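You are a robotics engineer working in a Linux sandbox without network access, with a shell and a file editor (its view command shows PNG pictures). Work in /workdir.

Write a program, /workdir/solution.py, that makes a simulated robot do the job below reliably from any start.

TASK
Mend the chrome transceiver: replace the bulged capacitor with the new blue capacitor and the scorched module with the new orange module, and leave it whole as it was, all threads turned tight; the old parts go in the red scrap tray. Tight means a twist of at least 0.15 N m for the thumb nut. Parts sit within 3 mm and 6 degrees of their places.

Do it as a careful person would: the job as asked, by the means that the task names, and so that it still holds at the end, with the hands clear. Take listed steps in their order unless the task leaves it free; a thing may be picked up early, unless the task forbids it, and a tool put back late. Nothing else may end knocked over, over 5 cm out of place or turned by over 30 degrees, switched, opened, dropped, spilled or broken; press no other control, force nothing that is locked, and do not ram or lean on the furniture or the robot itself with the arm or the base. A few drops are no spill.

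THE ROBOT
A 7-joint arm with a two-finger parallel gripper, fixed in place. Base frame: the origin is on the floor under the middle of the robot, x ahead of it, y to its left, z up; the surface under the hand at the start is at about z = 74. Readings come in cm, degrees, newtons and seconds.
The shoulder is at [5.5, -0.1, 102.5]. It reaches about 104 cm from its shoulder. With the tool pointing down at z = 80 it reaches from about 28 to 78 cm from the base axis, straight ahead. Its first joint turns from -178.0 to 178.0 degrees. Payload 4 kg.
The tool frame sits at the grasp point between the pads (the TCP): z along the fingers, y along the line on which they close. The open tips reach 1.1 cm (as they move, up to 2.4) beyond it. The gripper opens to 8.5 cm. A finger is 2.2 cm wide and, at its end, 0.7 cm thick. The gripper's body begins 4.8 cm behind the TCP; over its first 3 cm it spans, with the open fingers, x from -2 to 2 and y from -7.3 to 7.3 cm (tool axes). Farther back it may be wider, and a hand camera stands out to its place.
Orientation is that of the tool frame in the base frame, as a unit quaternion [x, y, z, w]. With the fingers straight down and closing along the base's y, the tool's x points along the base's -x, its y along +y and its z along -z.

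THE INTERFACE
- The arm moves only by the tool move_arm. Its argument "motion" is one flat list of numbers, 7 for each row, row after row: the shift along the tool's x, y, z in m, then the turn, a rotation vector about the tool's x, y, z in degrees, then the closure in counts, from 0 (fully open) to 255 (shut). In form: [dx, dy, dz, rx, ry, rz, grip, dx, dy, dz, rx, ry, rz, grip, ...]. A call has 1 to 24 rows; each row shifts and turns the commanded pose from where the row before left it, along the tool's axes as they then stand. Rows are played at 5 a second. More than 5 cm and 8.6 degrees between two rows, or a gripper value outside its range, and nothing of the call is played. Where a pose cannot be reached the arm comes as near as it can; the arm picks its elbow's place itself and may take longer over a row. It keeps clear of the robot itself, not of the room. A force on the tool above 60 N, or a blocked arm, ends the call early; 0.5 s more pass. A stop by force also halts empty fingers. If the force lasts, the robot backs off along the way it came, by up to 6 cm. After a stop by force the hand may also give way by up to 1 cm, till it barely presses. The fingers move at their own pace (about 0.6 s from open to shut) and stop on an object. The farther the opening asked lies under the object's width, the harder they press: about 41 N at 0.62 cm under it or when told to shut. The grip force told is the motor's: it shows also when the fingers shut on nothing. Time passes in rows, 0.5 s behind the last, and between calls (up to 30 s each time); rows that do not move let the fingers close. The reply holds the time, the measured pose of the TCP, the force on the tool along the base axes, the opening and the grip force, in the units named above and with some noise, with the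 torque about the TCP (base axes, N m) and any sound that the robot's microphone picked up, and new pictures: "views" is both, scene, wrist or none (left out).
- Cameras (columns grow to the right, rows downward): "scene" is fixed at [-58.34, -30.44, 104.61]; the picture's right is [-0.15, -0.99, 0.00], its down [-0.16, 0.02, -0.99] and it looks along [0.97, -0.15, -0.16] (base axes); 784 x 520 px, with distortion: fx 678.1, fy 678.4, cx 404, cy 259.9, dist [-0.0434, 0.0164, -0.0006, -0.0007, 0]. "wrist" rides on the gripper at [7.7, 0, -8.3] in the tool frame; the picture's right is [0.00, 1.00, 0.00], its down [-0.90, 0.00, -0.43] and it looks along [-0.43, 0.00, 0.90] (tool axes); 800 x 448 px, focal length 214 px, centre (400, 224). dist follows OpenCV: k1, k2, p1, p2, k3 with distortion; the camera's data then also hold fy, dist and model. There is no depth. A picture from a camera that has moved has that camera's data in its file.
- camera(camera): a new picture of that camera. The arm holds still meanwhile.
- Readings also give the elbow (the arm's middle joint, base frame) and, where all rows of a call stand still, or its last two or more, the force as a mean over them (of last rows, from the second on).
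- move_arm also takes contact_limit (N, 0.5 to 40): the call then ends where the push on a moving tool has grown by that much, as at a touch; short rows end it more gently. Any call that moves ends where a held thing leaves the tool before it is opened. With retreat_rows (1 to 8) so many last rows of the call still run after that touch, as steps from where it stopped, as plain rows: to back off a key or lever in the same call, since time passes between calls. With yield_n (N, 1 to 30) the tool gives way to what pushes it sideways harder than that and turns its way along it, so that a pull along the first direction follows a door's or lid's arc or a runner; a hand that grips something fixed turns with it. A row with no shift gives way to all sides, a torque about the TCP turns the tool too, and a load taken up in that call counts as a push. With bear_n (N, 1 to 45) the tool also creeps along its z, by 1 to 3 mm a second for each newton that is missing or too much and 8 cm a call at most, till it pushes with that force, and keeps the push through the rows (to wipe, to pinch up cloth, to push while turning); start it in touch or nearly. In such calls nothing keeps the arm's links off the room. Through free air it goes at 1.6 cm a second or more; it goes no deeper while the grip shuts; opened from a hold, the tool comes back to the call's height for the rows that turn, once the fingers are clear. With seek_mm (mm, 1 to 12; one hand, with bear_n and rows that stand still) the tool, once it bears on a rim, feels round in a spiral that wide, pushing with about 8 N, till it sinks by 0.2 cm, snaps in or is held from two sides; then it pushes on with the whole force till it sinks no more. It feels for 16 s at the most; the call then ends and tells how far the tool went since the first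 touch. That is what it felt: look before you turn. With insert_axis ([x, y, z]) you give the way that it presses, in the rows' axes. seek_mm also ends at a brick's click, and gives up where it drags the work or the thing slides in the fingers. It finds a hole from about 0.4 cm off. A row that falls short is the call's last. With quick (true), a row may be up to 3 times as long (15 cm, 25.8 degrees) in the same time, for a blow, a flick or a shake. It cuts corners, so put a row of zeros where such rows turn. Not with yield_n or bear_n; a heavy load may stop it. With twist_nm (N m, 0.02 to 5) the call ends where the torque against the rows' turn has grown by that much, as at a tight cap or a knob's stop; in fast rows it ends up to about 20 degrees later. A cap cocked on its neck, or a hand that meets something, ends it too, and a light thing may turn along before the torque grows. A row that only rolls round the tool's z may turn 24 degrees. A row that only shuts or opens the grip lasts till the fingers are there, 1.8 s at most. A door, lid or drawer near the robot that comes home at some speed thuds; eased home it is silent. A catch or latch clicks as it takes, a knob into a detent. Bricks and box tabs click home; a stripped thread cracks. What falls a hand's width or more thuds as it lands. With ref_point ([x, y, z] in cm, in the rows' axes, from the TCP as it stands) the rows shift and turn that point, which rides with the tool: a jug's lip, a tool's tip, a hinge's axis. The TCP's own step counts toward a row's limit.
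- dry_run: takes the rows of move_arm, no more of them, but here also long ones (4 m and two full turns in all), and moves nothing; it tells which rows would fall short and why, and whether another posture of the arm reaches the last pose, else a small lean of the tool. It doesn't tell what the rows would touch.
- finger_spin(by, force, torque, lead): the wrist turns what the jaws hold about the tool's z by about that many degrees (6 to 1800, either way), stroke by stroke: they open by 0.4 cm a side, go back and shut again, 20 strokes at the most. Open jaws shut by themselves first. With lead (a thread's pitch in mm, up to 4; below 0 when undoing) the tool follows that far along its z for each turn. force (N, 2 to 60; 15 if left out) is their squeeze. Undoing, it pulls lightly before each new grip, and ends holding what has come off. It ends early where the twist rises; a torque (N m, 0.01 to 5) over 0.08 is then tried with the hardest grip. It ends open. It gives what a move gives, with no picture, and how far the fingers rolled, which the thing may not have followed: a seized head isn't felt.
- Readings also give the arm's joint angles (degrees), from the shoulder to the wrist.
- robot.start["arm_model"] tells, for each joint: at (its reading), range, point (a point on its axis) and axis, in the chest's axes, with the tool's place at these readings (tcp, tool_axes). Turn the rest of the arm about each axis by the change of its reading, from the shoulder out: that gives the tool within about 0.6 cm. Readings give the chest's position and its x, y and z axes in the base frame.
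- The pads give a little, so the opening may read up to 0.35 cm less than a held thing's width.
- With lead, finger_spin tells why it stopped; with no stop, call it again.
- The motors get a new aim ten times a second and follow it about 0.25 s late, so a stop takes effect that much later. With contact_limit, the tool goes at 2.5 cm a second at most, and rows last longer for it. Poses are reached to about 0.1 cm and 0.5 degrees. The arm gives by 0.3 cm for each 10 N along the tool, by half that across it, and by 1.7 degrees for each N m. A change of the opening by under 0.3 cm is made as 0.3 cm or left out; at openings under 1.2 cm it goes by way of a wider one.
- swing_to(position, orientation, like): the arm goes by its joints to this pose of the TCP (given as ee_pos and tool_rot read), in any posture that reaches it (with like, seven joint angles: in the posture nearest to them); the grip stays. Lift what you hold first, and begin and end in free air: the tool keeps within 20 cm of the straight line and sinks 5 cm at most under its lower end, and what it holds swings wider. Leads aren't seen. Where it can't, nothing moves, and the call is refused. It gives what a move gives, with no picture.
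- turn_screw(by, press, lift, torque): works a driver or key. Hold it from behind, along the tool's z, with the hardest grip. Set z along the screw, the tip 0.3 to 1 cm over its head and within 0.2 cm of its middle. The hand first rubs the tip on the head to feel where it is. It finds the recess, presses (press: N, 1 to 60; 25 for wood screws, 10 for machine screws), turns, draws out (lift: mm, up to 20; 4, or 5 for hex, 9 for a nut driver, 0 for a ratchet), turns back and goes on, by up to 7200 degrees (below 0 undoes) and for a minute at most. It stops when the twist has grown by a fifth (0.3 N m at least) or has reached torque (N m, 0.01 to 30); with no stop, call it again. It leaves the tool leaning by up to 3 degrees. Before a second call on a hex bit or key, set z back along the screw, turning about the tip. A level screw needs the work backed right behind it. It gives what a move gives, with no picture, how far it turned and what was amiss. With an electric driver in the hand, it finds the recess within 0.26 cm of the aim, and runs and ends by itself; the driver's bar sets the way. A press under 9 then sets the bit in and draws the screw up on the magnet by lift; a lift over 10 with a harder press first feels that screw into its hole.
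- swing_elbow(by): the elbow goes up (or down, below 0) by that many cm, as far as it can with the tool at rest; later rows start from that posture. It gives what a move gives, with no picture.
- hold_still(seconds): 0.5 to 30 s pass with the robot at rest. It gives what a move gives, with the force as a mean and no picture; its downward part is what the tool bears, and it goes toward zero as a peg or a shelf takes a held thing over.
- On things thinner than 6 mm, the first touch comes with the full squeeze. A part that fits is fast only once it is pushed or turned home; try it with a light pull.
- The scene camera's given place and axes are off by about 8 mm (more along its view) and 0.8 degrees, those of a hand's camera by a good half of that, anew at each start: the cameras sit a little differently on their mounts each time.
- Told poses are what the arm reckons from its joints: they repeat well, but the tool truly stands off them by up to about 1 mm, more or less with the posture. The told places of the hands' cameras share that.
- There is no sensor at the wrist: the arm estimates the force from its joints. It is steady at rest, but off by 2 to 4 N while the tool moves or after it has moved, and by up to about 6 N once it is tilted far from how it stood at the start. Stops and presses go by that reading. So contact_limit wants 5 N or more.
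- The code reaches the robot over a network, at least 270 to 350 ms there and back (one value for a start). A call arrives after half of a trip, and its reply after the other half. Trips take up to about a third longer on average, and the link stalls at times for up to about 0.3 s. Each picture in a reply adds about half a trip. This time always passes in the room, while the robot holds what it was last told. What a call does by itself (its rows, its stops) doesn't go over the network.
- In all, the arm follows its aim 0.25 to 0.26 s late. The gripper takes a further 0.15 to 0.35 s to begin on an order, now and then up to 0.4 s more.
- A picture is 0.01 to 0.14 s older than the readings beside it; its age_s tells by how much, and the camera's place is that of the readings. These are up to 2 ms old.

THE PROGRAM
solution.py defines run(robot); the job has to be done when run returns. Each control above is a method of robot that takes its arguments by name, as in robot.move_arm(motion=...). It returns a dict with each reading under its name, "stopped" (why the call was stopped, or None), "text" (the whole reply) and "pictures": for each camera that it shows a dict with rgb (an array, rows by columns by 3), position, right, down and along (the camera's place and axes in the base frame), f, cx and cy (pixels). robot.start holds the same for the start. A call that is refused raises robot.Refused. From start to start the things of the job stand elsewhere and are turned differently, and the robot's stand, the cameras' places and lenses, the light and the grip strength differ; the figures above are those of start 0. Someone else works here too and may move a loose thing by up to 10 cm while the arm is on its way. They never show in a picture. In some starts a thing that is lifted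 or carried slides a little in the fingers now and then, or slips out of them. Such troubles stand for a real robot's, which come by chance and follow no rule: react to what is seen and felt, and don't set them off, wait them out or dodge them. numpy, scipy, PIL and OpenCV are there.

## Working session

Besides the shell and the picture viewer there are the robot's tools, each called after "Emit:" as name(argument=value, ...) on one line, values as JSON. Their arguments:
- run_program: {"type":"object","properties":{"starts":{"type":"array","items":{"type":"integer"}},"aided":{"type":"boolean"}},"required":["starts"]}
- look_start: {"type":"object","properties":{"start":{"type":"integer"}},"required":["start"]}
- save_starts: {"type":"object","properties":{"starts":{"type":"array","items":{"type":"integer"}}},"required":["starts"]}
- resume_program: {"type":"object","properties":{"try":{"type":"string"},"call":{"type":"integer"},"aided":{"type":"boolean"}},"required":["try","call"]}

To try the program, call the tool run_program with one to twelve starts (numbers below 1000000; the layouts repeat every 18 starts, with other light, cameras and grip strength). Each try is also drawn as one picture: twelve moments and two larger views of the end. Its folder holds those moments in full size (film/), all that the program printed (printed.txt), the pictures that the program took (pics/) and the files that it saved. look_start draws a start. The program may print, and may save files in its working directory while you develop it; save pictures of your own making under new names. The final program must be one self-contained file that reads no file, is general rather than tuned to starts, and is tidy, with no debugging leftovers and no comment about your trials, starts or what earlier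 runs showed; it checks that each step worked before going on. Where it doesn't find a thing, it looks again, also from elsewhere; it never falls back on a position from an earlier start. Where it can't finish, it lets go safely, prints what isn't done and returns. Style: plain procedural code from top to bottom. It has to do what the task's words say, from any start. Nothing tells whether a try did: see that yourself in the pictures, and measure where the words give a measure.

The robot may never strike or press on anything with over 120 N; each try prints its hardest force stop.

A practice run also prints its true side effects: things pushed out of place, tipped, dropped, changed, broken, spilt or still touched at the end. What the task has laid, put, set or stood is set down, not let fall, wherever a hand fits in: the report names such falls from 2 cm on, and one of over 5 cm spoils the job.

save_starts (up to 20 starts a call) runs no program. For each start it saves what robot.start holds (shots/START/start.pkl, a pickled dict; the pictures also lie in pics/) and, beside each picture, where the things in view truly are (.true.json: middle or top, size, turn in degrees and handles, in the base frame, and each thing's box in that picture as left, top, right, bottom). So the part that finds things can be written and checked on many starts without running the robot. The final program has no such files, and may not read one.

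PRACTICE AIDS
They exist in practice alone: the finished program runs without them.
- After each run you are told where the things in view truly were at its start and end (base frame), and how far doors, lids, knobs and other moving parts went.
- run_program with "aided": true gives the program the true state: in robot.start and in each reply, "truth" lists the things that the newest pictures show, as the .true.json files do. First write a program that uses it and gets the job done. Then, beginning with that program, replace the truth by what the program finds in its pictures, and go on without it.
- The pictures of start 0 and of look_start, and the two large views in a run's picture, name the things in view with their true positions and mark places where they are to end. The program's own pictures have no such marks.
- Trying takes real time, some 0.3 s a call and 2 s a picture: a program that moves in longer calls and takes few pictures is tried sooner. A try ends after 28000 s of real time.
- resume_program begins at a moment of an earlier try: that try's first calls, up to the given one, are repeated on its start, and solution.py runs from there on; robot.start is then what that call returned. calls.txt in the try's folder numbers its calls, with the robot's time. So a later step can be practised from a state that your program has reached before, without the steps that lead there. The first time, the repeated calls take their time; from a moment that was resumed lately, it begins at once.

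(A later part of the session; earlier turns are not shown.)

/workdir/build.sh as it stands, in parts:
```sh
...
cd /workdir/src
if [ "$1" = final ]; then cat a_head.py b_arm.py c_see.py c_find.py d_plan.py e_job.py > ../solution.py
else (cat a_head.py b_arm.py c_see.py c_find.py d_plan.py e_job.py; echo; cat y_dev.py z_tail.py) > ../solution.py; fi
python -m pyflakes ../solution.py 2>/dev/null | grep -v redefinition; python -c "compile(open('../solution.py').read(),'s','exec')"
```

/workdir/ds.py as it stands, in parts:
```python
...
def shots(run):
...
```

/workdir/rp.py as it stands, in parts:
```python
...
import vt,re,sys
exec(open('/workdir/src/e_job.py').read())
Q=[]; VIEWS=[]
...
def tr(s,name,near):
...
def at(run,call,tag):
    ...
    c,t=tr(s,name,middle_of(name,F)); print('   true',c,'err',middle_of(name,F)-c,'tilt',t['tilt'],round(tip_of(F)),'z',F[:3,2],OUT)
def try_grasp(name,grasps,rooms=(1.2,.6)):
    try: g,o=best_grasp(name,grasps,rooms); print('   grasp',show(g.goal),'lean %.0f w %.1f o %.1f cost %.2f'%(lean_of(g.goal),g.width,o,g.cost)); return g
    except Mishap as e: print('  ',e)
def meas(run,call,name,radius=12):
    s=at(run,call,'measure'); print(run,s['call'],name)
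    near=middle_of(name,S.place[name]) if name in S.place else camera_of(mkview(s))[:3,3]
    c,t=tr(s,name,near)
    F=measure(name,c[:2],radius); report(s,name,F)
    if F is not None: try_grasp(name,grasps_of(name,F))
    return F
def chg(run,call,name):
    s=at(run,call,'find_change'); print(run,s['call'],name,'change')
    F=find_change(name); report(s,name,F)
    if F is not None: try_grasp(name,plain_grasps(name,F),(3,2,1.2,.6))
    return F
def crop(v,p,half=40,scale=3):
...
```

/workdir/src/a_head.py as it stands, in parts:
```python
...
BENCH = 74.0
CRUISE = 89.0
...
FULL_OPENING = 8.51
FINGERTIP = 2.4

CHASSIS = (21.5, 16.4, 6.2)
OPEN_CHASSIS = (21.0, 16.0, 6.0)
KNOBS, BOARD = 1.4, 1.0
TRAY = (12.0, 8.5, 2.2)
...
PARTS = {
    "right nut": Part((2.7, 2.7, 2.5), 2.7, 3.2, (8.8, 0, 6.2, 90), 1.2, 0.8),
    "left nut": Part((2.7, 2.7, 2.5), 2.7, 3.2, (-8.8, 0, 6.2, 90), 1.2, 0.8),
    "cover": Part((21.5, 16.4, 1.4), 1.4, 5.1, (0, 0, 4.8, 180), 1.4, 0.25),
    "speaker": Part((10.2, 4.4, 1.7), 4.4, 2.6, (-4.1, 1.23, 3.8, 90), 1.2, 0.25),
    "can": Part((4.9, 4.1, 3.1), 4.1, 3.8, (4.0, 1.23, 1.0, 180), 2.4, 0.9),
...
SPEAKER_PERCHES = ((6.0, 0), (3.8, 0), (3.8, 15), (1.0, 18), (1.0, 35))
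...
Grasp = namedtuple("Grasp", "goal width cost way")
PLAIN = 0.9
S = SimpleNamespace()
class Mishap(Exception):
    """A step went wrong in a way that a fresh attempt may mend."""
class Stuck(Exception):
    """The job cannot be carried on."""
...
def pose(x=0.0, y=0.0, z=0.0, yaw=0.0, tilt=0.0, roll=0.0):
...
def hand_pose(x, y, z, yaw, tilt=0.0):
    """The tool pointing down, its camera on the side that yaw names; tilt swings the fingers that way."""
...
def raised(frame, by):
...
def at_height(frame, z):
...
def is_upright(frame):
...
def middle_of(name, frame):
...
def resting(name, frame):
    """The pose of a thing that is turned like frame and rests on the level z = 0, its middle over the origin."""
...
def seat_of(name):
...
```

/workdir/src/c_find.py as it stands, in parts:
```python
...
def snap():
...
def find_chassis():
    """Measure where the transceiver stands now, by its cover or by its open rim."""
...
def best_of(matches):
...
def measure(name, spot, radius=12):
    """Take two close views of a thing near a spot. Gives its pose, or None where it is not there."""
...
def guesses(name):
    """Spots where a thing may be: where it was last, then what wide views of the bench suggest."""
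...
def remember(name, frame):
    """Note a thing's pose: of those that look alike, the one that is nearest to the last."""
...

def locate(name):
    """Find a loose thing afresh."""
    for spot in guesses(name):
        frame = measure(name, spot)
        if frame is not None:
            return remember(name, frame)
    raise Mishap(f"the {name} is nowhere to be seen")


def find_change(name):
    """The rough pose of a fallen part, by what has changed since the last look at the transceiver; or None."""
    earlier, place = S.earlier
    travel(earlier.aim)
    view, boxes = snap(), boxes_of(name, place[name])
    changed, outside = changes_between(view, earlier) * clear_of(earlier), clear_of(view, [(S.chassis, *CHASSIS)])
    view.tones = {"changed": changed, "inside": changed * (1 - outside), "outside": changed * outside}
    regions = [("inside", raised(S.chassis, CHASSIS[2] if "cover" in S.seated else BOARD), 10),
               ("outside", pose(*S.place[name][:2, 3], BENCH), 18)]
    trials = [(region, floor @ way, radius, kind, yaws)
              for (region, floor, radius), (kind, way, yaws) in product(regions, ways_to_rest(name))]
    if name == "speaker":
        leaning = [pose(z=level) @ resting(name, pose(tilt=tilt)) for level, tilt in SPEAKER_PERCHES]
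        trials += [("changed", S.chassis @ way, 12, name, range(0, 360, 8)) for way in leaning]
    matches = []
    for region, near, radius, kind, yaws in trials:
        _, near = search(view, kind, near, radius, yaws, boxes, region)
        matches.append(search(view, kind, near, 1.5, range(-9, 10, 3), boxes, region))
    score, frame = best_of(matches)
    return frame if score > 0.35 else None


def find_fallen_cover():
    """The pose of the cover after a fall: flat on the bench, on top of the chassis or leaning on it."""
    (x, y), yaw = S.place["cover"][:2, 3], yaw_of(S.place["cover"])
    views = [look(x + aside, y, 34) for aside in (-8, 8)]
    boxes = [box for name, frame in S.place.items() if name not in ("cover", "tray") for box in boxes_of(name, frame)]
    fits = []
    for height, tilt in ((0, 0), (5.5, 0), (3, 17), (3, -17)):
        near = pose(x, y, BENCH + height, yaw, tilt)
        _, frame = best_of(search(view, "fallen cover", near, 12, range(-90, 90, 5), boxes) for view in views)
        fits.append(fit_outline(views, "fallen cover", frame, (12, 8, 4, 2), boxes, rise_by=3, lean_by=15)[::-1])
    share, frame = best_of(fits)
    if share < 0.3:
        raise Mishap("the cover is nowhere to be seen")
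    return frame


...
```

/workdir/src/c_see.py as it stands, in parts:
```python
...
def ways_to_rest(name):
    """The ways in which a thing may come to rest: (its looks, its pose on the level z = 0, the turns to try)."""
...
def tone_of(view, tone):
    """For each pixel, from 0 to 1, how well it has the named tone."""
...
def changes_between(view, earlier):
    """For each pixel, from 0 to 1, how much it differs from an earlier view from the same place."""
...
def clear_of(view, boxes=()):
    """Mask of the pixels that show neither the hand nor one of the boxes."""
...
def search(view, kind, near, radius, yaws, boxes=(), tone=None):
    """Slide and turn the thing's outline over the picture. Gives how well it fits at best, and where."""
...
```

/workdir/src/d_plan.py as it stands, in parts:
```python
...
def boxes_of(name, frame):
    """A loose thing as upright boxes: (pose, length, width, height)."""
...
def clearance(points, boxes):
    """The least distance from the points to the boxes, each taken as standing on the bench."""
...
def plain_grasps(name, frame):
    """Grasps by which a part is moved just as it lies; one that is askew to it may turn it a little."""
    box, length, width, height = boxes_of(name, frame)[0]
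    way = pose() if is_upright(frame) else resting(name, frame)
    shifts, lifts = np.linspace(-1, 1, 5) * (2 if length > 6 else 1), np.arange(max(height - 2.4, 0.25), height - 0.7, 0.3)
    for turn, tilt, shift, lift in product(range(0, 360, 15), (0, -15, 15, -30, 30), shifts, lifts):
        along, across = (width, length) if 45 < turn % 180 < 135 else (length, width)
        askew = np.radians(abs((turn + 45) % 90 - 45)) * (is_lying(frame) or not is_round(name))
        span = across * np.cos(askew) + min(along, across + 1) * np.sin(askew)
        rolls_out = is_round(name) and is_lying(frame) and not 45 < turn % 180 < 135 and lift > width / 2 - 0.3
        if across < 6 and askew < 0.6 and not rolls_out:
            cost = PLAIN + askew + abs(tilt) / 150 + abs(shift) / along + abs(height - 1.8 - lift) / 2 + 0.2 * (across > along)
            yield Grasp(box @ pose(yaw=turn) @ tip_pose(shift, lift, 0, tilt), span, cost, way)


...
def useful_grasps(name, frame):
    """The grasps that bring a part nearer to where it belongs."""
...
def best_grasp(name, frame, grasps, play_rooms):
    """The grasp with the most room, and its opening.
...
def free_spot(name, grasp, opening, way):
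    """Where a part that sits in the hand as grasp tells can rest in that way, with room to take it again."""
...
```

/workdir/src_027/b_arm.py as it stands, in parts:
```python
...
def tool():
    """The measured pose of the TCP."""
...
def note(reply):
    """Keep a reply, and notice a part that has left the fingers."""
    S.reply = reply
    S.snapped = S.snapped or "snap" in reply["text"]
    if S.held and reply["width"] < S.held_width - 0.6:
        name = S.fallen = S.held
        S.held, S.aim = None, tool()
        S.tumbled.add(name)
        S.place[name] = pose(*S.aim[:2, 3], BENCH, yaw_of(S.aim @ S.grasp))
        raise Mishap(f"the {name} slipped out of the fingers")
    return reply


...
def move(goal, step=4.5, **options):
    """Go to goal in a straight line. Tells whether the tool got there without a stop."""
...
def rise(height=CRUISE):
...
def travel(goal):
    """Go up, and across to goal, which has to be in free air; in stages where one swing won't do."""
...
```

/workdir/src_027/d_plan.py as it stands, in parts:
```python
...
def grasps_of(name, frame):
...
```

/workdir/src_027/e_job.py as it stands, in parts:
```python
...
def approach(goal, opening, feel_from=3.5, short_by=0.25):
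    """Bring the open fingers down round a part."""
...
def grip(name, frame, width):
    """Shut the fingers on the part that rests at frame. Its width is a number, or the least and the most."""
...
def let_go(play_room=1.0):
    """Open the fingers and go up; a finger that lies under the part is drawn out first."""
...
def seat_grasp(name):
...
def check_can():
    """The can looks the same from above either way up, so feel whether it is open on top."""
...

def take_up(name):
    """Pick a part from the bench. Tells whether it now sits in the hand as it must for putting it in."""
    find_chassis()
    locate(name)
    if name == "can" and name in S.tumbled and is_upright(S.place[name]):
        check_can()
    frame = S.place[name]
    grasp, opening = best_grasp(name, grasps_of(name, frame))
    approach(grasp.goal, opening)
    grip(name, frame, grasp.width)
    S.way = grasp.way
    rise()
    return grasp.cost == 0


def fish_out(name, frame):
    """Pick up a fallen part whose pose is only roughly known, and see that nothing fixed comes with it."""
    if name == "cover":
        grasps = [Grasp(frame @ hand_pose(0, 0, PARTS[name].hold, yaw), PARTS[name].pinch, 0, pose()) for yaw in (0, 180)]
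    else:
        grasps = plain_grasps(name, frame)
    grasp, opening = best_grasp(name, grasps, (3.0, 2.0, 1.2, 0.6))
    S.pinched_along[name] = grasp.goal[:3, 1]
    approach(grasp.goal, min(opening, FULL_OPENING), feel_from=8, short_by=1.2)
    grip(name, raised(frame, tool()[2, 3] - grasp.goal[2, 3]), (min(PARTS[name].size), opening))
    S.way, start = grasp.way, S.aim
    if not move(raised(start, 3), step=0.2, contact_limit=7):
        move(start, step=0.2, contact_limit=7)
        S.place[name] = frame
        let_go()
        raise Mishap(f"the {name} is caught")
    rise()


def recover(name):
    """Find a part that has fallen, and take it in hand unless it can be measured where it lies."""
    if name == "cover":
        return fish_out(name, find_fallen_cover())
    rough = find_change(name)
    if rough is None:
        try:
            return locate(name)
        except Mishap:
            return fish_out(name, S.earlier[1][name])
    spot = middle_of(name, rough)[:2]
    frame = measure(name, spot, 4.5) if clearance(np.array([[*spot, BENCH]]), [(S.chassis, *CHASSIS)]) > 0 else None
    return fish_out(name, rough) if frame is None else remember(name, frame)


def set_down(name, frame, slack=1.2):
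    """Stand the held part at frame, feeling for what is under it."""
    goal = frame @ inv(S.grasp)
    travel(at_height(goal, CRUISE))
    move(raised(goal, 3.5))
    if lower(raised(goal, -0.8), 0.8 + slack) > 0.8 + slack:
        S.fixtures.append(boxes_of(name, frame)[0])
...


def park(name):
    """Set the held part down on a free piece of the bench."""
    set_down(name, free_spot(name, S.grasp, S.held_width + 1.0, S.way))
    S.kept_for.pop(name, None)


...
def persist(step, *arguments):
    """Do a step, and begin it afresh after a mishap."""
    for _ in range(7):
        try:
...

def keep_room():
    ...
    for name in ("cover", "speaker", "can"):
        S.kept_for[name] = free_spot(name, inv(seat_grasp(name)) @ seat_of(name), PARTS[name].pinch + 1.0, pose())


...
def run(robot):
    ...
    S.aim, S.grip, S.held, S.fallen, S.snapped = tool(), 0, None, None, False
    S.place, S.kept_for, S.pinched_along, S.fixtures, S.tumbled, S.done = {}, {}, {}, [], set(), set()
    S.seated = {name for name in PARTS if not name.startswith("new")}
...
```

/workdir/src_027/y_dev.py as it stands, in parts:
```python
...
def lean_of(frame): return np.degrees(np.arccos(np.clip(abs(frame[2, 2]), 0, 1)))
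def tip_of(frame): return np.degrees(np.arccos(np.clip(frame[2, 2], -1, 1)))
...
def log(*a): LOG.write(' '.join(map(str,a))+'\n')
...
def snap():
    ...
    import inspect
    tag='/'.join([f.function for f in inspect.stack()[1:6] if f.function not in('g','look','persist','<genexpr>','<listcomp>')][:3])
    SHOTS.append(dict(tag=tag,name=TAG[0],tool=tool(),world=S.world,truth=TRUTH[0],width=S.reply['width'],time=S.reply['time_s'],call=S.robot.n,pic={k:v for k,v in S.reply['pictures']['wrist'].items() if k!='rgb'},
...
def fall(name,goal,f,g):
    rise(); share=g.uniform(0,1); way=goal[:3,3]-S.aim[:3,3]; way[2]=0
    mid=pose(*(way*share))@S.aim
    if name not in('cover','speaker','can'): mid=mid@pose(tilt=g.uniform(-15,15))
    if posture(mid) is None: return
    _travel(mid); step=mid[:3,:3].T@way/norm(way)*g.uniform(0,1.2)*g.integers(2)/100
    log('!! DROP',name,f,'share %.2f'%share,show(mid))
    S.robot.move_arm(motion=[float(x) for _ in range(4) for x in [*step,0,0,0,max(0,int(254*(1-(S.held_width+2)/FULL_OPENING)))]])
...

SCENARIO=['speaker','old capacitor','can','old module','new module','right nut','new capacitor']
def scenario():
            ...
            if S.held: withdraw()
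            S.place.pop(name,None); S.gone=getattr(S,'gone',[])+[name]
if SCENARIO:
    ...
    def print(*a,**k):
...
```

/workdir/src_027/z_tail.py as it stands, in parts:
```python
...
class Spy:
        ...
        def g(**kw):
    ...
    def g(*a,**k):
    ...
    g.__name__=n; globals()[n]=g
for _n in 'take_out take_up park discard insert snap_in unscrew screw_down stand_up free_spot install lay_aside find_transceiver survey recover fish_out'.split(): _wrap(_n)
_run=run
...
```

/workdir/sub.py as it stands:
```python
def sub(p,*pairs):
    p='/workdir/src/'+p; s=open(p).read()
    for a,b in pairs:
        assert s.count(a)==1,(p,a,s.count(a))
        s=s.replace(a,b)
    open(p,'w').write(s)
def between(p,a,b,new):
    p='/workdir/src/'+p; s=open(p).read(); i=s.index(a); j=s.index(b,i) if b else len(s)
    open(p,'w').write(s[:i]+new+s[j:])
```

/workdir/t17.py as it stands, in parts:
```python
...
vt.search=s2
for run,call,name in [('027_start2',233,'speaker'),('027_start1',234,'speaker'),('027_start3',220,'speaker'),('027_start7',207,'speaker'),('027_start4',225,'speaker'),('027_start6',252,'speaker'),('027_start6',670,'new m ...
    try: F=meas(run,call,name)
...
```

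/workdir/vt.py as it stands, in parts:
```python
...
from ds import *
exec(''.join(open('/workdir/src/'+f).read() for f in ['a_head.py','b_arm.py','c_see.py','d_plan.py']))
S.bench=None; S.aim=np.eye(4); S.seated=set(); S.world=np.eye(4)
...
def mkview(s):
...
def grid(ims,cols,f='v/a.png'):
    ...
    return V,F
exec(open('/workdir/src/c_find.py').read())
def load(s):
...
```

```bash
cd /workdir; python - <<'E'
from sub import *
between('e_job.py','def take_up','def recover','''def seize(name, frame, grasps, rough=False):
    """Pick up a loose part by the best of the grasps, which it gives. With rough, its pose is not well known."""
    grasp, opening = best_grasp(name, frame, grasps, (3.0, 2.0, 1.2, 0.6) if rough else (1.2, 0.6))
    if grasp.cost > 0:
        S.missed.append(grasp.goal)
    if rough or grasp.cost >= PLAIN:
        approach(grasp.goal, opening, feel_from=8, short_by=1.2)
        grip(name, raised(frame, tool()[2, 3] - grasp.goal[2, 3]), (min(PARTS[name].size), opening))
        start = S.aim
        if not move(raised(start, 3), step=0.2, contact_limit=7):
            move(start, step=0.2, contact_limit=7)
            S.place[name] = frame
            let_go()
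            raise Mishap(f"the {name} is caught")
    else:
        approach(grasp.goal, opening)
        grip(name, frame, grasp.width)
    S.way, S.missed = grasp.way, []
    rise()
    return grasp


def take_up(name):
    """Pick a part from the bench. Tells whether it now sits in the hand as it must for putting it in."""
    find_chassis()
    locate(name)
    if name == "can" and name in S.tumbled and is_upright(S.place[name]):
        check_can()
    frame = S.place[name]
    return seize(name, frame, [*useful_grasps(name, frame), *plain_grasps(name, frame)]).cost == 0


''')
between('e_job.py','def recover','def set_down','''def recover(name):
    """Find a part that has fallen, and take it in hand unless it can be measured where it lies."""
    frame = find_fallen_cover() if name == "cover" else find_change(name)
    if frame is None:
        try:
            return locate(name)
        except Mishap:
            frame = S.earlier[1][name]
    spot = middle_of(name, frame)[:2]
    if name != "cover" and clearance(np.array([[*spot, BENCH]]), [(S.chassis, *CHASSIS)]) > 0:
        measured = measure(name, spot, 4.5)
        if measured is not None:
            return remember(name, measured)
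    seize(name, frame, plain_grasps(name, frame), rough=True)


''')
sub('e_job.py',('''    set_down(name, free_spot(name, S.grasp, S.held_width + 1.0, S.way))
''','''    frame = free_spot(name, S.grasp, S.held_width + 1.0, S.way)
    if frame is None:
        raise Stuck(f"there is no free place for the {name}")
    set_down(name, frame)
'''),('''        S.kept_for[name] = free_spot(name, inv(seat_grasp(name)) @ seat_of(name), PARTS[name].pinch + 1.0, pose())
''','''        frame = free_spot(name, inv(seat_grasp(name)) @ seat_of(name), PARTS[name].pinch + 1.0, pose())
        if frame is not None:
            S.kept_for[name] = frame
'''),('for _ in range(7):','for _ in range(10):'),
('S.fixtures, S.tumbled, S.done = {}, {}, {}, [], set(), set()','S.fixtures, S.missed, S.tumbled, S.done = {}, {}, {}, [], [], set(), set()'))
sub('d_plan.py',('''    box, length, width, height = boxes_of(name, frame)[0]
    way = pose() if''','''    if name == "cover":
        yield from (Grasp(frame @ hand_pose(0, 0, PARTS[name].hold, yaw), PARTS[name].pinch, PLAIN, pose()) for yaw in (0, 180))
        return
    box, length, width, height = boxes_of(name, frame)[0]
    way = pose() if'''))
sub('b_arm.py',('reply["width"] < S.held_width - 0.6','reply["width"] < min(PARTS[S.held].size) - 0.6'))
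sub('z_tail.py',('recover fish_out','recover seize'))
import re
s=open('/workdir/rp.py').read()
s=s.replace('def try_grasp(name,grasps,rooms=(1.2,.6)):','def try_grasp(name,F,grasps,rooms=(1.2,.6)):\n    S.missed=[]; t0=time.process_time()').replace('best_grasp(name,grasps,rooms)','best_grasp(name,F,grasps,rooms)').replace("cost %.2f'%(lean_of(g.goal),g.width,o,g.cost))","cost %.2f %.0fs'%(lean_of(g.goal),g.width,o,g.cost,time.process_time()-t0))")
s=s.replace('try_grasp(name,grasps_of(name,F))','try_grasp(name,F,[*useful_grasps(name,F),*plain_grasps(name,F)])').replace('try_grasp(name,plain_grasps','try_grasp(name,F,plain_grasps')
open('/workdir/rp.py','w').write(s)
E
./build.sh; sed -i "s/('027_start4',337,'can'),('027_start5',375,'can')/('027_start4',337,'can'),('027_start2',546,'right nut'),('027_start6',321,'old capacitor')/" t17.py; python t17.py | sed "s/'//g; s/tipped //g" | cut -c1-330
```

```text
027_start2 235 speaker
   true [-14.49  -6.57  74.8 ] err [0.1  0.01 0.05] tilt 180 180 z [ 0.  0. -1.] [0.71, 0.83, speaker/t0 0.39, 0.79, 0.90, spe/t180 0.77, 0.53, 0.54, spe/t90 0.12, 0.52, 0.58, spe/t90 0.14]
   grasp -15.31 -7.90 76.85 yaw -124.42 lean 15 w 6.5 o 7.7 cost 1.80 1s
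027_start1 236 speaker
   true [ -9.15 -14.6   74.8 ] err [-0.11  0.08  0.05] tilt 180 180 z [ 0. -0. -1.] [0.82, 0.83, speaker/t0 0.76, 0.86, 0.85, spe/t180 0.95]
   grasp -9.89 -14.49 76.85 yaw -3.00 lean 15 w 4.4 o 5.0 cost 1.17 0s
027_start3 222 speaker
   true [-17.48  -7.5   74.8 ] err [0.13 0.   0.05] tilt 180 180 z [ 0.  0. -1.] [0.74, 0.88, speaker/t0 0.79, 0.79, 0.85, spe/t180 0.82, 0.48, 0.50, spe/t90 0.17, 0.45, 0.49]
   grasp -20.39 -7.50 76.64 yaw -179.90 lean 50 w 4.4 o 5.6 cost 0.36 0s
027_start7 209 speaker
   true [-12.91 -16.72  74.8 ] err [ 0.01 -0.06  0.05] tilt 180 180 z [-0.  0. -1.] [0.80, 0.70, speaker/t0 0.52, 0.76, 0.67, spe/t180 0.67, 0.53, 0.75, spe/t90 0.46, 0.55, 0.64, spe/t90 0.18]
   grasp -14.50 -15.57 76.65 yaw -37.39 lean 0 w 5.6 o 6.8 cost 1.53 0s
027_start4 227 speaker
   true [-11.61 -15.88  74.8 ] err [ 0.21 -0.02  0.05] tilt 0 0 z [0. 0. 1.] [0.85, 0.85, speaker/t0 0.95, 0.81, 0.82, spe/t180 0.73, 0.53, 0.55, spe/t90 0.12, 0.53, 0.53, spe/t90 -0.14]
   grasp -11.40 -15.89 76.60 yaw -14.73 lean 0 w 4.4 o 5.6 cost 0.00 0s
027_start6 254 speaker
   true [-10.77 -14.41  74.8 ] err [ 0.17 -0.    0.05] tilt 0 0 z [0. 0. 1.] [0.89, 0.87, speaker/t0 0.95]
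   grasp -10.59 -14.41 76.60 yaw -149.26 lean 0 w 4.4 o 5.6 cost 0.00 0s
027_start6 672 new module
   true [-25.05 -12.02  75.  ] err [0.18 0.17 0.2 ] tilt 90 180 z [-0. -0. -1.] [0.87, 0.88, new module/t0 0.77, col t0 0.99, col t0 1.00, 0.87, 0.89, mod/t90 0.64, 0.91, 0.90, mod/t90 0.89, col t90 1.00, col t90 0.99, col t0 0.99, col t0 1.00]
   grasp -23.44 -11.93 76.85 yaw 176.96 lean 35 w 2.0 o 3.2 cost 0.32 0s
027_start7 580 new module
   true [ 18.98 -16.    75.  ] err [ 0.07 -0.22  0.2 ] tilt 90 180 z [-0. -0. -1.] [0.89, 0.89, new module/t0 0.72, col t0 1.00, col t0 1.00, 0.86, 0.90, mod/t90 0.55, 0.84, 0.84, mod/t90 0.95, col t90 1.00, col t90 0.79, col t0 1.00, col t0 1.00]
   grasp 19.39 -14.63 76.85 yaw -101.86 lean 35 w 3.0 o 4.2 cost 0.32 0s
027_start3 425 new module
   true [ 28.01 -14.91  75.  ] err [-0.13 -0.13  0.  ] tilt 90 90 z [-0.5   0.87 -0.  ] [0.89, 0.88, new module/t0 0.68, col t0 1.00, col t0 1.00, 0.88, 0.85, mod/t90 0.50, 0.89, 0.92, mod/t90 0.54, col t0 1.00, col t0 1.00, col t0 1.00, col t0 1.00, col t90 0.90, col t90 0.00]
   grasp 27.17 -13.80 76.85 yaw -60.07 lean 35 w 3.0 o 4.2 cost 0.32 0s
027_start3 403 new module
   true [ 14.93 -15.87  75.2 ] err [-0.01 -0.01  0.  ] tilt 180 180 z [ 0.  0. -1.] [0.86, 0.88, new module/t0 0.66, col t0 1.00, col t0 1.00, 0.80, 0.86, mod/t90 0.34, 0.75, 0.76, mod/t90 0.61, col t0 1.00, col t0 1.00, col t0 1.00, col t0 1.00, col t90 1.00, col t90 1.00]
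   grasp 15.45 -14.54 76.89 yaw -111.66 lean 28 w 3.0 o 4.2 cost 0.39 1s
027_start4 435 new module
   true [ -0.08 -16.21  75.5 ] err [ 0.23 -0.03  0.  ] tilt 90 90 z [ 1.   -0.03  0.  ] [0.67, 0.69, new module/t0 0.59, col t0 1.00, col t0 0.99, 0.86, 0.88, mod/t90 0.97, col t90 0.00, col t90 1.00, col t90 1.00, col t90 1.00]
   grasp 1.57 -16.28 76.85 yaw 178.24 lean 35 w 2.0 o 3.2 cost 0.32 0s
027_start5 507 new module
   true [-13.96 -14.93  75.5 ] err [0.04 0.07 0.  ] tilt 90 90 z [ 1. -0.  0.] [0.61, 0.68, new module/t0 0.28, 0.79, 0.88, mod/t90 0.98, col t90 0.00, col t90 0.96, col t90 1.00, col t90 1.00]
   grasp -12.67 -14.86 76.89 yaw 179.83 lean 28 w 2.0 o 3.2 cost 0.39 0s
027_start4 339 can
   true [ -4.11 -16.    76.1 ] err [ 0.26  0.03 -0.05] tilt 90 90 z [ 1. -0.  0.] [0.59, 0.78, can/t0 0.35, 0.50, 0.82, can on end/t90 0.41, 0.48, 0.87, can on sid/t90 0.84]
   grasp -2.43 -15.98 77.95 yaw 179.91 lean 35 w 4.9 o 5.5 cost 0.32 5s
027_start2 548 right nut
   true [13.3  -3.22 75.2 ] err [0.01 0.04 0.04] tilt 67 63 z [0.79 0.42 0.45] [0.74, 0.81, nut/t0 0.50, 0.76, 0.84, nut/t180 0.54, 0.77, 0.81, nut/t90 0.80, 0.80, 0.84, nut/t90 0.80, 0.64, 0.70, nut/t90 0.33, 0.70, 0.59, nut/t90 0.47, 0.44, 0.26, 0.69, 0.61, nut/t90 0.34, 0.79, 0.82, nut/t90 0.45, 0.69, 0.74, nut/t90 0.42, 0.77
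   grasp 13.43 -3.12 77.31 yaw 178.21 lean 0 w 3.9 o 4.5 cost 1.57 2s
027_start6 368 old capacitor
EXC ValueError(cannot convert float NaN to integer)
```

```bash
cd /workdir; cat > t20.py <<'E'
from rp import *
ims=[]
for run in sys.argv[1:]:
    L=shots(run); seen=set()
    for s in L:
        name=s['state']['fallen']
        if not s['tag'].startswith('find_change'): continue
        S.world=s['world']; c,t=tr(s,name,s['state']['place'][name][:3,3])
        key=(name,*np.round(c))
        if key in seen or not c[2]>70: continue
        seen.add(key); at(run,s['call'],'find_change'); t0=time.process_time()
        F=find_change(name)
        if F is None: print(run,s['call'],name,c,'NONE'); continue
        e=middle_of(name,F)-c; S.missed=[]
        try: g,o=best_grasp(name,F,plain_grasps(name,F),(3,2,1.2,.6)); gs='lean %.0f o %.1f c %.2f'%(lean_of(g.goal),o,g.cost)
        except Mishap: gs='NO ROOM'
        print(run[-7:],s['call'],name,np.round(c,1),'err',np.round(e,1),'t',t['tilt'],round(tip_of(F)),gs,'%.0fs'%(time.process_time()-t0),'<<<' if norm(e[:2])>0.6 or abs(e[2])>0.8 else '')
E
(python t20.py 027_start{1,2,3,4} > /tmp/a.txt &  python t20.py 027_start{5,6,7,8} > /tmp/b.txt; wait); cat /tmp/a.txt /tmp/b.txt
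```

```text
_start1 234 speaker [ -9.2 -14.6  74.8] err [2.5 2.5 1.4] t 180 90 lean 0 o 2.9 c 1.10 5s <<<
_start2 233 speaker [-14.5  -6.6  74.8] err [0.  0.4 1.4] t 180 90 lean 0 o 2.9 c 0.90 4s <<<
_start2 363 can [ -6.4 -19.3  75.5] err [5.3 4.6 0. ] t 180 0 lean 0 o 7.9 c 1.10 3s <<<
_start2 497 new module [ 5.1 -3.7 76.2] err [-0.6  0.8  0.3] t 0 90 lean 0 o 5.0 c 0.90 3s <<<
_start2 546 right nut [13.3 -3.2 75.2] err [1.  0.3 0. ] t 67 63 lean 15 o 6.8 c 1.61 6s <<<
_start2 616 new capacitor [-6.9 -2.2 75.9] err [ 0.  -0.1 -0. ] t 90 90 lean 0 o 5.4 c 1.52 5s 
_start3 220 speaker [-17.5  -7.5  74.8] err [0.2 0.3 0. ] t 180 180 lean 0 o 5.0 c 1.07 4s 
_start3 257 old capacitor [ 1.1  5.1 75.9] err [ 0.  -0.1 -0. ] t 90 90 lean 30 o 4.8 c 1.37 1s 
_start3 295 can [  0.5 -13.   75.5] err [-0.   2.3  0.5] t 0 90 lean 15 o 7.9 c 1.52 10s <<<
_start3 386 new module [-1.6 -4.1 76.2] err [ 0.1  0.2 -0. ] t 180 0 lean 0 o 2.6 c 1.18 4s 
_start3 479 right nut [-14.   -7.1  75.3] err [-0.5 -0.  -0.1] t 90 63 lean 0 o 6.8 c 1.36 4s 
_start3 555 new capacitor [ 2.3  6.8 75.9] err [-0.1  1.5 -0. ] t 90 90 lean 30 o 4.4 c 1.64 3s <<<
_start4 210 speaker [-6.3 -3.2 80.2] err [0.2 0.1 0.6] t 10 0 lean 0 o 7.4 c 1.08 3s 
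_start4 256 old capacitor [-4.4  6.9 75.9] err [0.2 1.6 0. ] t 90 90 lean 30 o 4.7 c 1.70 5s <<<
_start4 299 can [ 0.5 -2.3 76.8] err [ 0.2  0.1 -0.3] t 172 0 lean 0 o 6.1 c 1.00 3s 
_start4 367 old module [20.2  4.3 75.6] err [ 0.1 -0.1 -0.1] t 0 90 lean 0 o 3.6 c 1.10 3s 
_start4 414 new module [25.6 -3.  75.5] err [-0.1 -0.3 -0. ] t 90 90 lean 0 o 3.2 c 0.90 2s 
_start4 493 right nut [ 10.8 -13.1  75.2] err [-0.3  0.6  0.1] t 67 90 lean 15 o 3.1 c 1.19 10s <<<
_start4 594 new capacitor [-9.  -3.9 76.2] err [-2.2 -0.2 -0.3] t 25 90 lean 0 o 4.8 c 1.17 1s <<<
_start5 207 speaker [-8.1 -6.7 80.8] err [ 1.4  1.8 -0.9] t 12 15 lean 0 o 7.4 c 1.27 5s <<<
_start5 220 speaker [-7.9 -6.3 80.7] err [ 1.3  2.3 -3.5] t 12 90 lean 0 o 2.9 c 0.90 5s <<<
_start5 235 speaker [-7.6 -5.3 79. ] err [0.1 0.6 0.9] t 40 15 lean 0 o 7.4 c 1.37 5s <<<
_start5 292 old capacitor [24.   0.3 75.3] err [-0.   0.2  0. ] t 90 0 lean 15 o 4.8 c 1.00 5s 
_start5 338 can [ 4.5 -3.  76.8] err [-0.2  0.2 -0.2] t 174 0 lean 0 o 6.9 c 1.10 3s 
_start5 455 new module [-1.4 -5.4 76.5] err [ 0.   0.4 -0.5] t 159 90 lean 0 o 6.0 c 1.57 6s 
_start5 565 right nut [ 5.7 -3.8 76.2] err [-0.1  0.1  0. ] t 180 180 lean 0 o 3.9 c 1.12 7s 
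_start5 574 right nut [ 5.3 -3.8 76.2] err [0.1 0.1 0. ] t 180 180 lean 0 o 4.7 c 1.12 5s 
_start5 592 right nut [ 4.7 -3.4 76.2] err [0.  0.1 0. ] t 180 180 lean 0 o 5.7 c 1.12 6s 
_start5 601 right nut [ 4.4 -3.3 76.2] err [-0.   0.2  0. ] t 180 180 lean 15 o 5.7 c 1.26 7s 
_start5 643 new capacitor [-2.2  0.2 75.9] err [-0.1 -0.2 -0. ] t 90 90 lean 0 o 5.4 c 1.44 3s 
_start6 237 speaker [-2.6  0.  78.2] err [ 0.2 -0.   0.4] t 28 35 lean 35 o 7.4 c 1.27 5s 
027_start6 280 old capacitor [-4.06  0.94 76.4 ] NONE
_start6 381 can [ 2.9 -3.9 77.1] err [-0.2  0.8 -0.1] t 90 90 lean 15 o 6.9 c 1.20 4s <<<
_start6 494 old module [ 1.2  1.3 76.5] err [-0.2 -0.2 -0.5] t 83 90 lean 15 o 5.4 c 1.18 3s 
_start6 550 new module [-14.2 -11.4  75. ] err [ 0.3 -0.1  0.2] t 90 0 lean 15 o 6.0 c 1.63 13s 
027_start6 748 right nut [ 27.98 -15.09  75.2 ] NONE
_start6 926 new capacitor [-2.8 -1.  75.9] err [ 0.1 -0.  -0. ] t 90 90 lean 15 o 3.8 c 1.12 3s 
_start7 207 speaker [-12.9 -16.7  74.8] err [13.9  0.7  1.4] t 180 90 lean 0 o 4.7 c 1.35 6s <<<
_start7 394 old capacitor [ 7.2  4.9 75.9] err [-0.2 -0.4  0.4] t 90 0 lean 0 o 2.4 c 0.90 13s 
_start7 453 can [ 3.4  0.5 76.9] err [-0.6 -0.8  0.1] t 8 90 lean 0 o 6.1 c 0.90 3s <<<
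_start7 504 old module [14.4 10.2 75.2] err [ 0.3  0.2 -0.2] t 180 90 lean 30 o 3.0 c 1.46 10s 
_start7 551 new module [-1.   1.9 76. ] err [-0.1 -0.4 -0. ] t 90 90 lean 15 o 4.4 c 1.18 2s 
_start7 698 right nut [  4.7 -13.   75.3] err [-0.4  0.9  0. ] t 90 90 lean 0 o 5.5 c 0.90 3s <<<
_start7 792 new capacitor [-4.8  4.1 75.9] err [-0.2 -0.3  0. ] t 90 90 lean 0 o 3.8 c 1.17 3s 
_start8 209 speaker [-8.4 -6.9 80.8] err [ 2.6  1.1 -2.2] t 0 35 lean 5 o 7.4 c 1.43 3s <<<
_start8 224 speaker [-8.3 -6.4 80.8] err [2.4 1.6 0. ] t 2 0 lean 0 o 7.4 c 1.08 3s <<<
_start8 237 speaker [-7.6 -5.  79. ] err [-0.   0.2  0.9] t 40 15 lean 0 o 7.4 c 1.37 3s <<<
_start8 246 speaker [-7.4 -4.9 79. ] err [-0.1  0.3  0.9] t 40 15 lean 0 o 7.4 c 1.37 3s <<<
_start8 294 old capacitor [ 4.1  5.6 75.9] err [-0.2 -0.2  0. ] t 90 90 lean 15 o 5.4 c 1.39 2s 
_start8 332 can [ 2.5 -2.6 76.8] err [-0.1 -0.1 -0.2] t 7 0 lean 0 o 7.9 c 1.10 2s 
_start8 383 old module [26.8 -1.  75.3] err [-10.4   4.9  -0.1] t 61 0 lean 0 o 6.0 c 1.12 7s <<<
_start8 617 right nut [  9.7 -14.   75.3] err [ 0.1 -0.1  0. ] t 90 90 lean 0 o 3.7 c 1.09 4s 
```

```bash
cd /workdir; cat > t21.py <<'E'
from rp import *
ims=[]
for run,call in [('027_start8',209),('027_start5',207),('027_start8',237),('027_start2',233),('027_start3',555),('027_start4',594),('027_start5',565),('027_start6',280),('027_start8',383)]:
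    s=at(run,call,'find_change'); name=s['state']['fallen']; c,t=tr(s,name,S.place[name][:3,3])
    v=mkview(s); ch=changes_between(v,S.earlier[0])
    ims.append(crop(v,c,64,2)); v.rgb=np.repeat(ch[...,None],3,2)*255*clear_of(v)[...,None]; ims.append(crop(v,c,64,2))
grid(ims,6)
E
python t21.py
```

```text
(no output)
```

View /workdir/v/a.png

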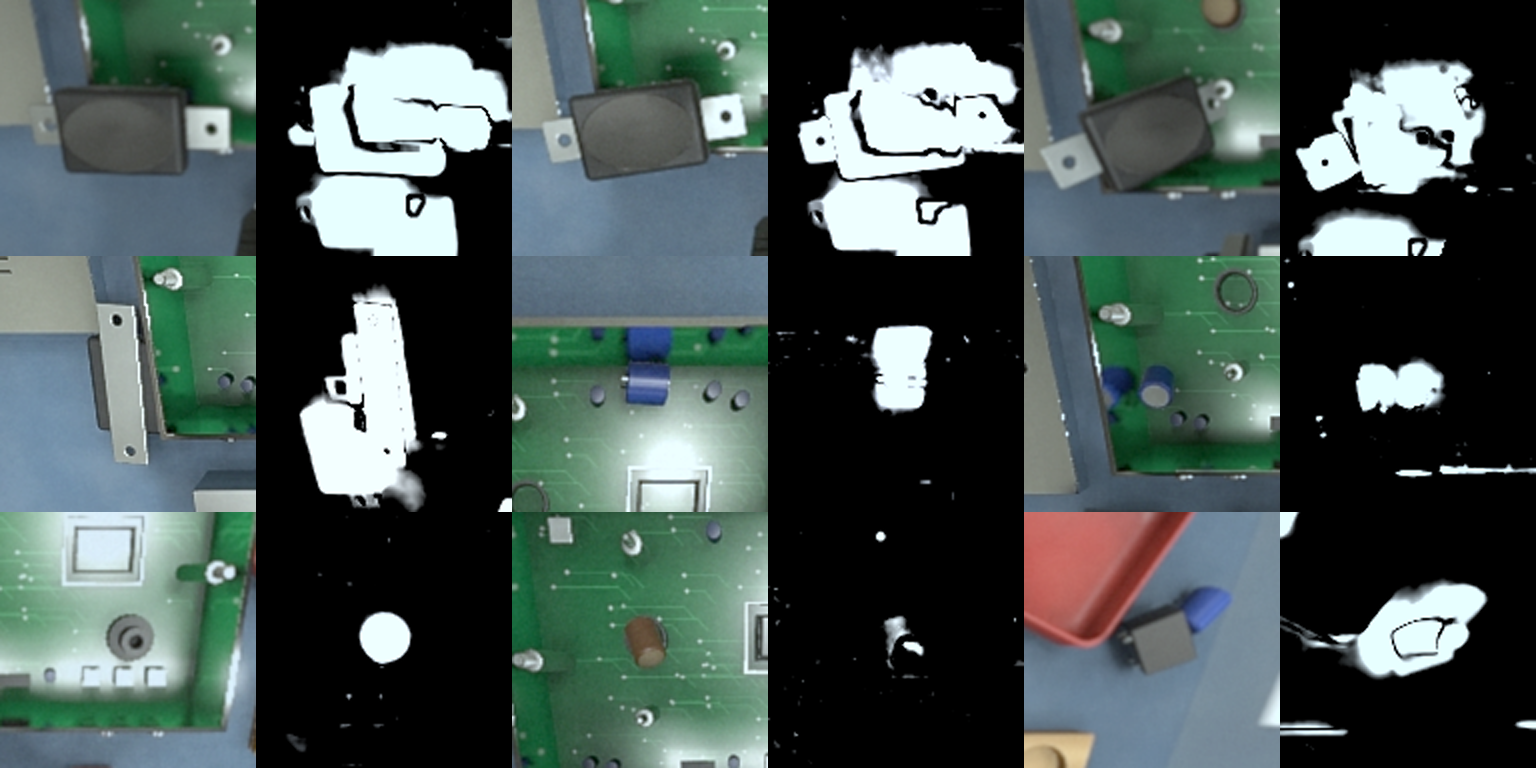

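```bash
cd /workdir; python - <<'E'
from sub import *
between('c_find.py','def find_change','def find_fallen_cover','''def find_change(name):
    """The rough pose of a fallen part, by what has changed since the last look at the transceiver; or None."""
    earlier, place = S.earlier
    travel(earlier.aim)
    view, level = snap(), CHASSIS[2] if "cover" in S.seated else BOARD
    changed = np.maximum(changes_between(view, earlier), 0.7 * (1 - clear_of(view, boxes_of(name, place[name]))))
    changed *= (1 - tone_of(view, "green")) * (1 - tone_of(view, "bare"))
    inside = 1 - clear_of(view, [(raised(S.chassis, level), *INNER_CHASSIS, PARTS[name].size[2])])
    view.tones.update(anywhere=changed, inside=changed * inside, outside=changed * clear_of(view, [(S.chassis, *CHASSIS)]))
    regions = [("inside", raised(S.chassis, level), 10), ("outside", pose(*S.place[name][:2, 3], BENCH), 18)]
    trials = [(region, floor @ way, radius, kind, yaws)
              for (region, floor, radius), (kind, way, yaws) in product(regions, ways_to_rest(name))]
    if name == "speaker":
        perches = [raised(S.chassis, height) @ resting(name, pose(tilt=tilt)) for height, tilt in SPEAKER_PERCHES]
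        trials += [("anywhere", perch, 12, name, range(0, 360, 8)) for perch in perches]
    matches = []
    for region, near, radius, kind, yaws in trials:
        _, near = search(view, kind, near, radius, yaws, tone=region)
        matches.append(search(view, kind, near, 1.5, range(-9, 10, 3), tone=region))
    score, frame = best_of(matches)
    return frame if score > 0.35 else None


''')
sub('a_head.py',('KNOBS, BOARD','INNER_CHASSIS = (19.4, 14.6)\nKNOBS, BOARD'),('FINGERTIP = 2.4\n','FINGERTIP = 2.4\nTHINNEST = 1.4\n'))
sub('b_arm.py',('reply["width"] < min(PARTS[S.held].size) - 0.6','reply["width"] < THINNEST - 0.6'))
sub('e_job.py',('(min(PARTS[name].size), opening)','(THINNEST, opening)'))
sub('d_plan.py',('abs(height - 1.8 - lift) / 2','abs(height - 2.1 - lift) / 3'))
E
sed -i "s/,'%.0fs'%(time.process_time()-t0),'<<<'/,'<<<'/" t20.py
(python t20.py 027_start{1,2,3,4} > /tmp/a.txt &  python t20.py 027_start{5,6,7,8} > /tmp/b.txt; wait); cat /tmp/a.txt /tmp/b.txt | grep "<<<\|NO"; cat /tmp/a.txt /tmp/b.txt | wc -l
```

```text
_start2 233 speaker [-14.5  -6.6  74.8] err [0.  0.3 1.4] t 180 90 lean 0 o 2.9 c 0.90 <<<
_start2 363 can [ -6.4 -19.3  75.5] err [0.3 1.8 0.5] t 180 90 lean 0 o 6.1 c 0.90 <<<
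_start2 497 new module [ 5.1 -3.7 76.2] err [-0.5  0.7  0.3] t 0 90 lean 0 o 5.0 c 1.00 <<<
_start2 546 right nut [13.3 -3.2 75.2] err [1.  0.3 0. ] t 67 63 lean 30 o 3.3 c 1.10 <<<
_start2 616 new capacitor [-6.9 -2.2 75.9] err [  1.3 -16.6  -0.7] t 90 0 lean 0 o 4.8 c 0.92 <<<
_start3 295 can [  0.5 -13.   75.5] err [-0.   1.2  0.5] t 0 90 lean 0 o 7.9 c 1.10 <<<
_start3 555 new capacitor [ 2.3  6.8 75.9] err [-11.7 -25.6  -0.7] t 90 0 lean 0 o 4.8 c 0.92 <<<
_start4 594 new capacitor [-9.  -3.9 76.2] err [  0.4 -14.8  -1. ] t 25 0 lean 0 o 4.8 c 0.92 <<<
_start5 207 speaker [-8.1 -6.7 80.8] err [-0.1 -0.3 -0.9] t 12 15 lean 15 o 7.4 c 1.12 <<<
_start5 643 new capacitor [-2.2  0.2 75.9] err [  7.  -15.1  -1. ] t 90 90 lean 0 o 4.8 c 1.29 <<<
_start6 237 speaker [-2.6  0.  78.2] err [-0.1 -0.2 -0.8] t 28 18 lean 18 o 7.4 c 1.41 <<<
_start6 280 old capacitor [-4.1  0.9 76.4] err [ -4.6 -15.5  -1.1] t 62 0 lean 15 o 4.8 c 1.40 <<<
027_start6 748 right nut [ 27.98 -15.09  75.2 ] NONE
_start7 207 speaker [-12.9 -16.7  74.8] err [0.8 0.8 1.4] t 180 90 lean 15 o 4.7 c 1.00 <<<
_start7 453 can [ 3.4  0.5 76.9] err [-0.3 -0.7  0.1] t 8 90 lean 0 o 6.1 c 0.90 <<<
_start7 504 old module [14.4 10.2 75.2] err [-10.3  -8.9   0.8] t 180 90 lean 15 o 5.4 c 1.12 <<<
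_start8 383 old module [26.8 -1.  75.3] err [-22.9   2.1   0.7] t 61 90 lean 0 o 5.4 c 1.02 <<<
52
```

```bash
cd /workdir; python - <<'E'
from sub import *
sub('c_find.py',('''    changed = np.maximum(changes_between(view, earlier), 0.7 * (1 - clear_of(view, boxes_of(name, place[name]))))
    changed *= (1 - tone_of(view, "green")) * (1 - tone_of(view, "bare"))
''','''    changed = np.maximum(changes_between(view, earlier), 0.5 * (1 - clear_of(view, boxes_of(name, place[name]))))
    changed *= clear_of(earlier) * (1 - tone_of(view, "green")) * (1 - tone_of(view, "bare"))
'''))
E
(python t20.py 027_start{1,2,3,4} > /tmp/a.txt &  python t20.py 027_start{5,6,7,8} > /tmp/b.txt; wait); cat /tmp/a.txt /tmp/b.txt | grep "<<<\|NO"; cat /tmp/a.txt /tmp/b.txt | wc -l
```

```text
_start1 234 speaker [ -9.2 -14.6  74.8] err [-2.5  1.2  1.4] t 180 90 lean 0 o 4.7 c 0.90 <<<
_start2 233 speaker [-14.5  -6.6  74.8] err [0.  0.3 1.4] t 180 90 lean 0 o 2.9 c 0.90 <<<
027_start2 363 can [ -6.42 -19.29  75.5 ] NONE
_start2 497 new module [ 5.1 -3.7 76.2] err [-0.5  0.7  0.3] t 0 90 lean 0 o 5.0 c 1.00 <<<
_start2 546 right nut [13.3 -3.2 75.2] err [1.  0.3 0. ] t 67 63 lean 30 o 3.3 c 1.10 <<<
_start3 295 can [  0.5 -13.   75.5] err [-0.1  1.2  0.5] t 0 90 lean 0 o 7.9 c 1.10 <<<
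_start5 207 speaker [-8.1 -6.7 80.8] err [-0.1 -0.3 -0.9] t 12 15 lean 15 o 7.4 c 1.12 <<<
_start6 237 speaker [-2.6  0.  78.2] err [-0.1 -0.2 -0.8] t 28 18 lean 18 o 7.4 c 1.41 <<<
027_start6 748 right nut [ 27.98 -15.09  75.2 ] NONE
_start7 207 speaker [-12.9 -16.7  74.8] err [-1.6  1.6  0. ] t 180 0 lean 0 o 7.4 c 1.12 <<<
_start7 453 can [ 3.4  0.5 76.9] err [-0.3 -0.7  0.1] t 8 90 lean 0 o 6.1 c 0.90 <<<
_start7 504 old module [14.4 10.2 75.2] err [ 0.6  0.4 -0. ] t 180 0 lean 30 o 4.7 c 2.08 <<<
_start7 698 right nut [  4.7 -13.   75.3] err [-0.5  0.5 -0.1] t 90 63 lean 30 o 3.3 c 1.41 <<<
_start8 383 old module [26.8 -1.  75.3] err [-22.9   2.2   0.9] t 61 0 lean 0 o 5.0 c 1.08 <<<
52
```

```bash
cd /workdir; python - <<'E'
from sub import *
between('e_job.py','def recover','def set_down','''def recover(name):
    """Find a part that has fallen, and take it in hand unless it can be measured where it lies."""
    frame = find_fallen_cover() if name == "cover" else find_change(name)
    if frame is None:
        return locate(name)
    spot = middle_of(name, frame)[:2]
    on_bench = clearance(np.array([[*spot, BENCH]]), [(S.chassis, *CHASSIS)]) > 0
    if name != "cover" and (on_bench or len(S.missed) % 4 == 3):
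        measured = measure(name, spot, 4.5) if on_bench else None
        measured = find(name) if measured is None else measured
        if measured is not None:
            return remember(name, measured)
    seize(name, frame, plain_grasps(name, frame), rough=True)


''')
between('c_find.py','def locate','def find_change','''def find(name):
    """The pose of a loose thing wherever it is on the bench, or None."""
    return next((frame for spot in guesses(name) for frame in [measure(name, spot)] if frame is not None), None)


def locate(name):
    """Find a loose thing afresh."""
    frame = find(name)
    if frame is None:
        raise Mishap(f"the {name} is nowhere to be seen")
    remember(name, frame)


''')
sub('y_dev.py',('''    mid=pose(*(way*share))@S.aim
''','''    low=f=='test' and g.random()<0.3
    if low: share=0 if name.startswith('old') else 1
    mid=pose(*(way*share))@S.aim
    if low and share: mid=goal
'''),('''    if name not in('cover','speaker','can'): mid''','''    if name not in('cover','speaker','can') and not low: mid'''),
('''    log('!! DROP',name''','''    if low:
        step=step*0; move(at_height(S.aim,min(CRUISE,seat_grasp(name)[2,3]+PARTS[name].lead_in+g.uniform(0.7,4)))); mid=S.aim
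    log('!! DROP',name'''),
("'right nut','new capacitor']","'right nut','new capacitor','cover']"),
("S.place.pop(name,None); S.gone","S.missed=[]; S.gone"),
("not in('g','look',","not in('g','look','find',"))
E
./build.sh
```

```text
(no output)
```

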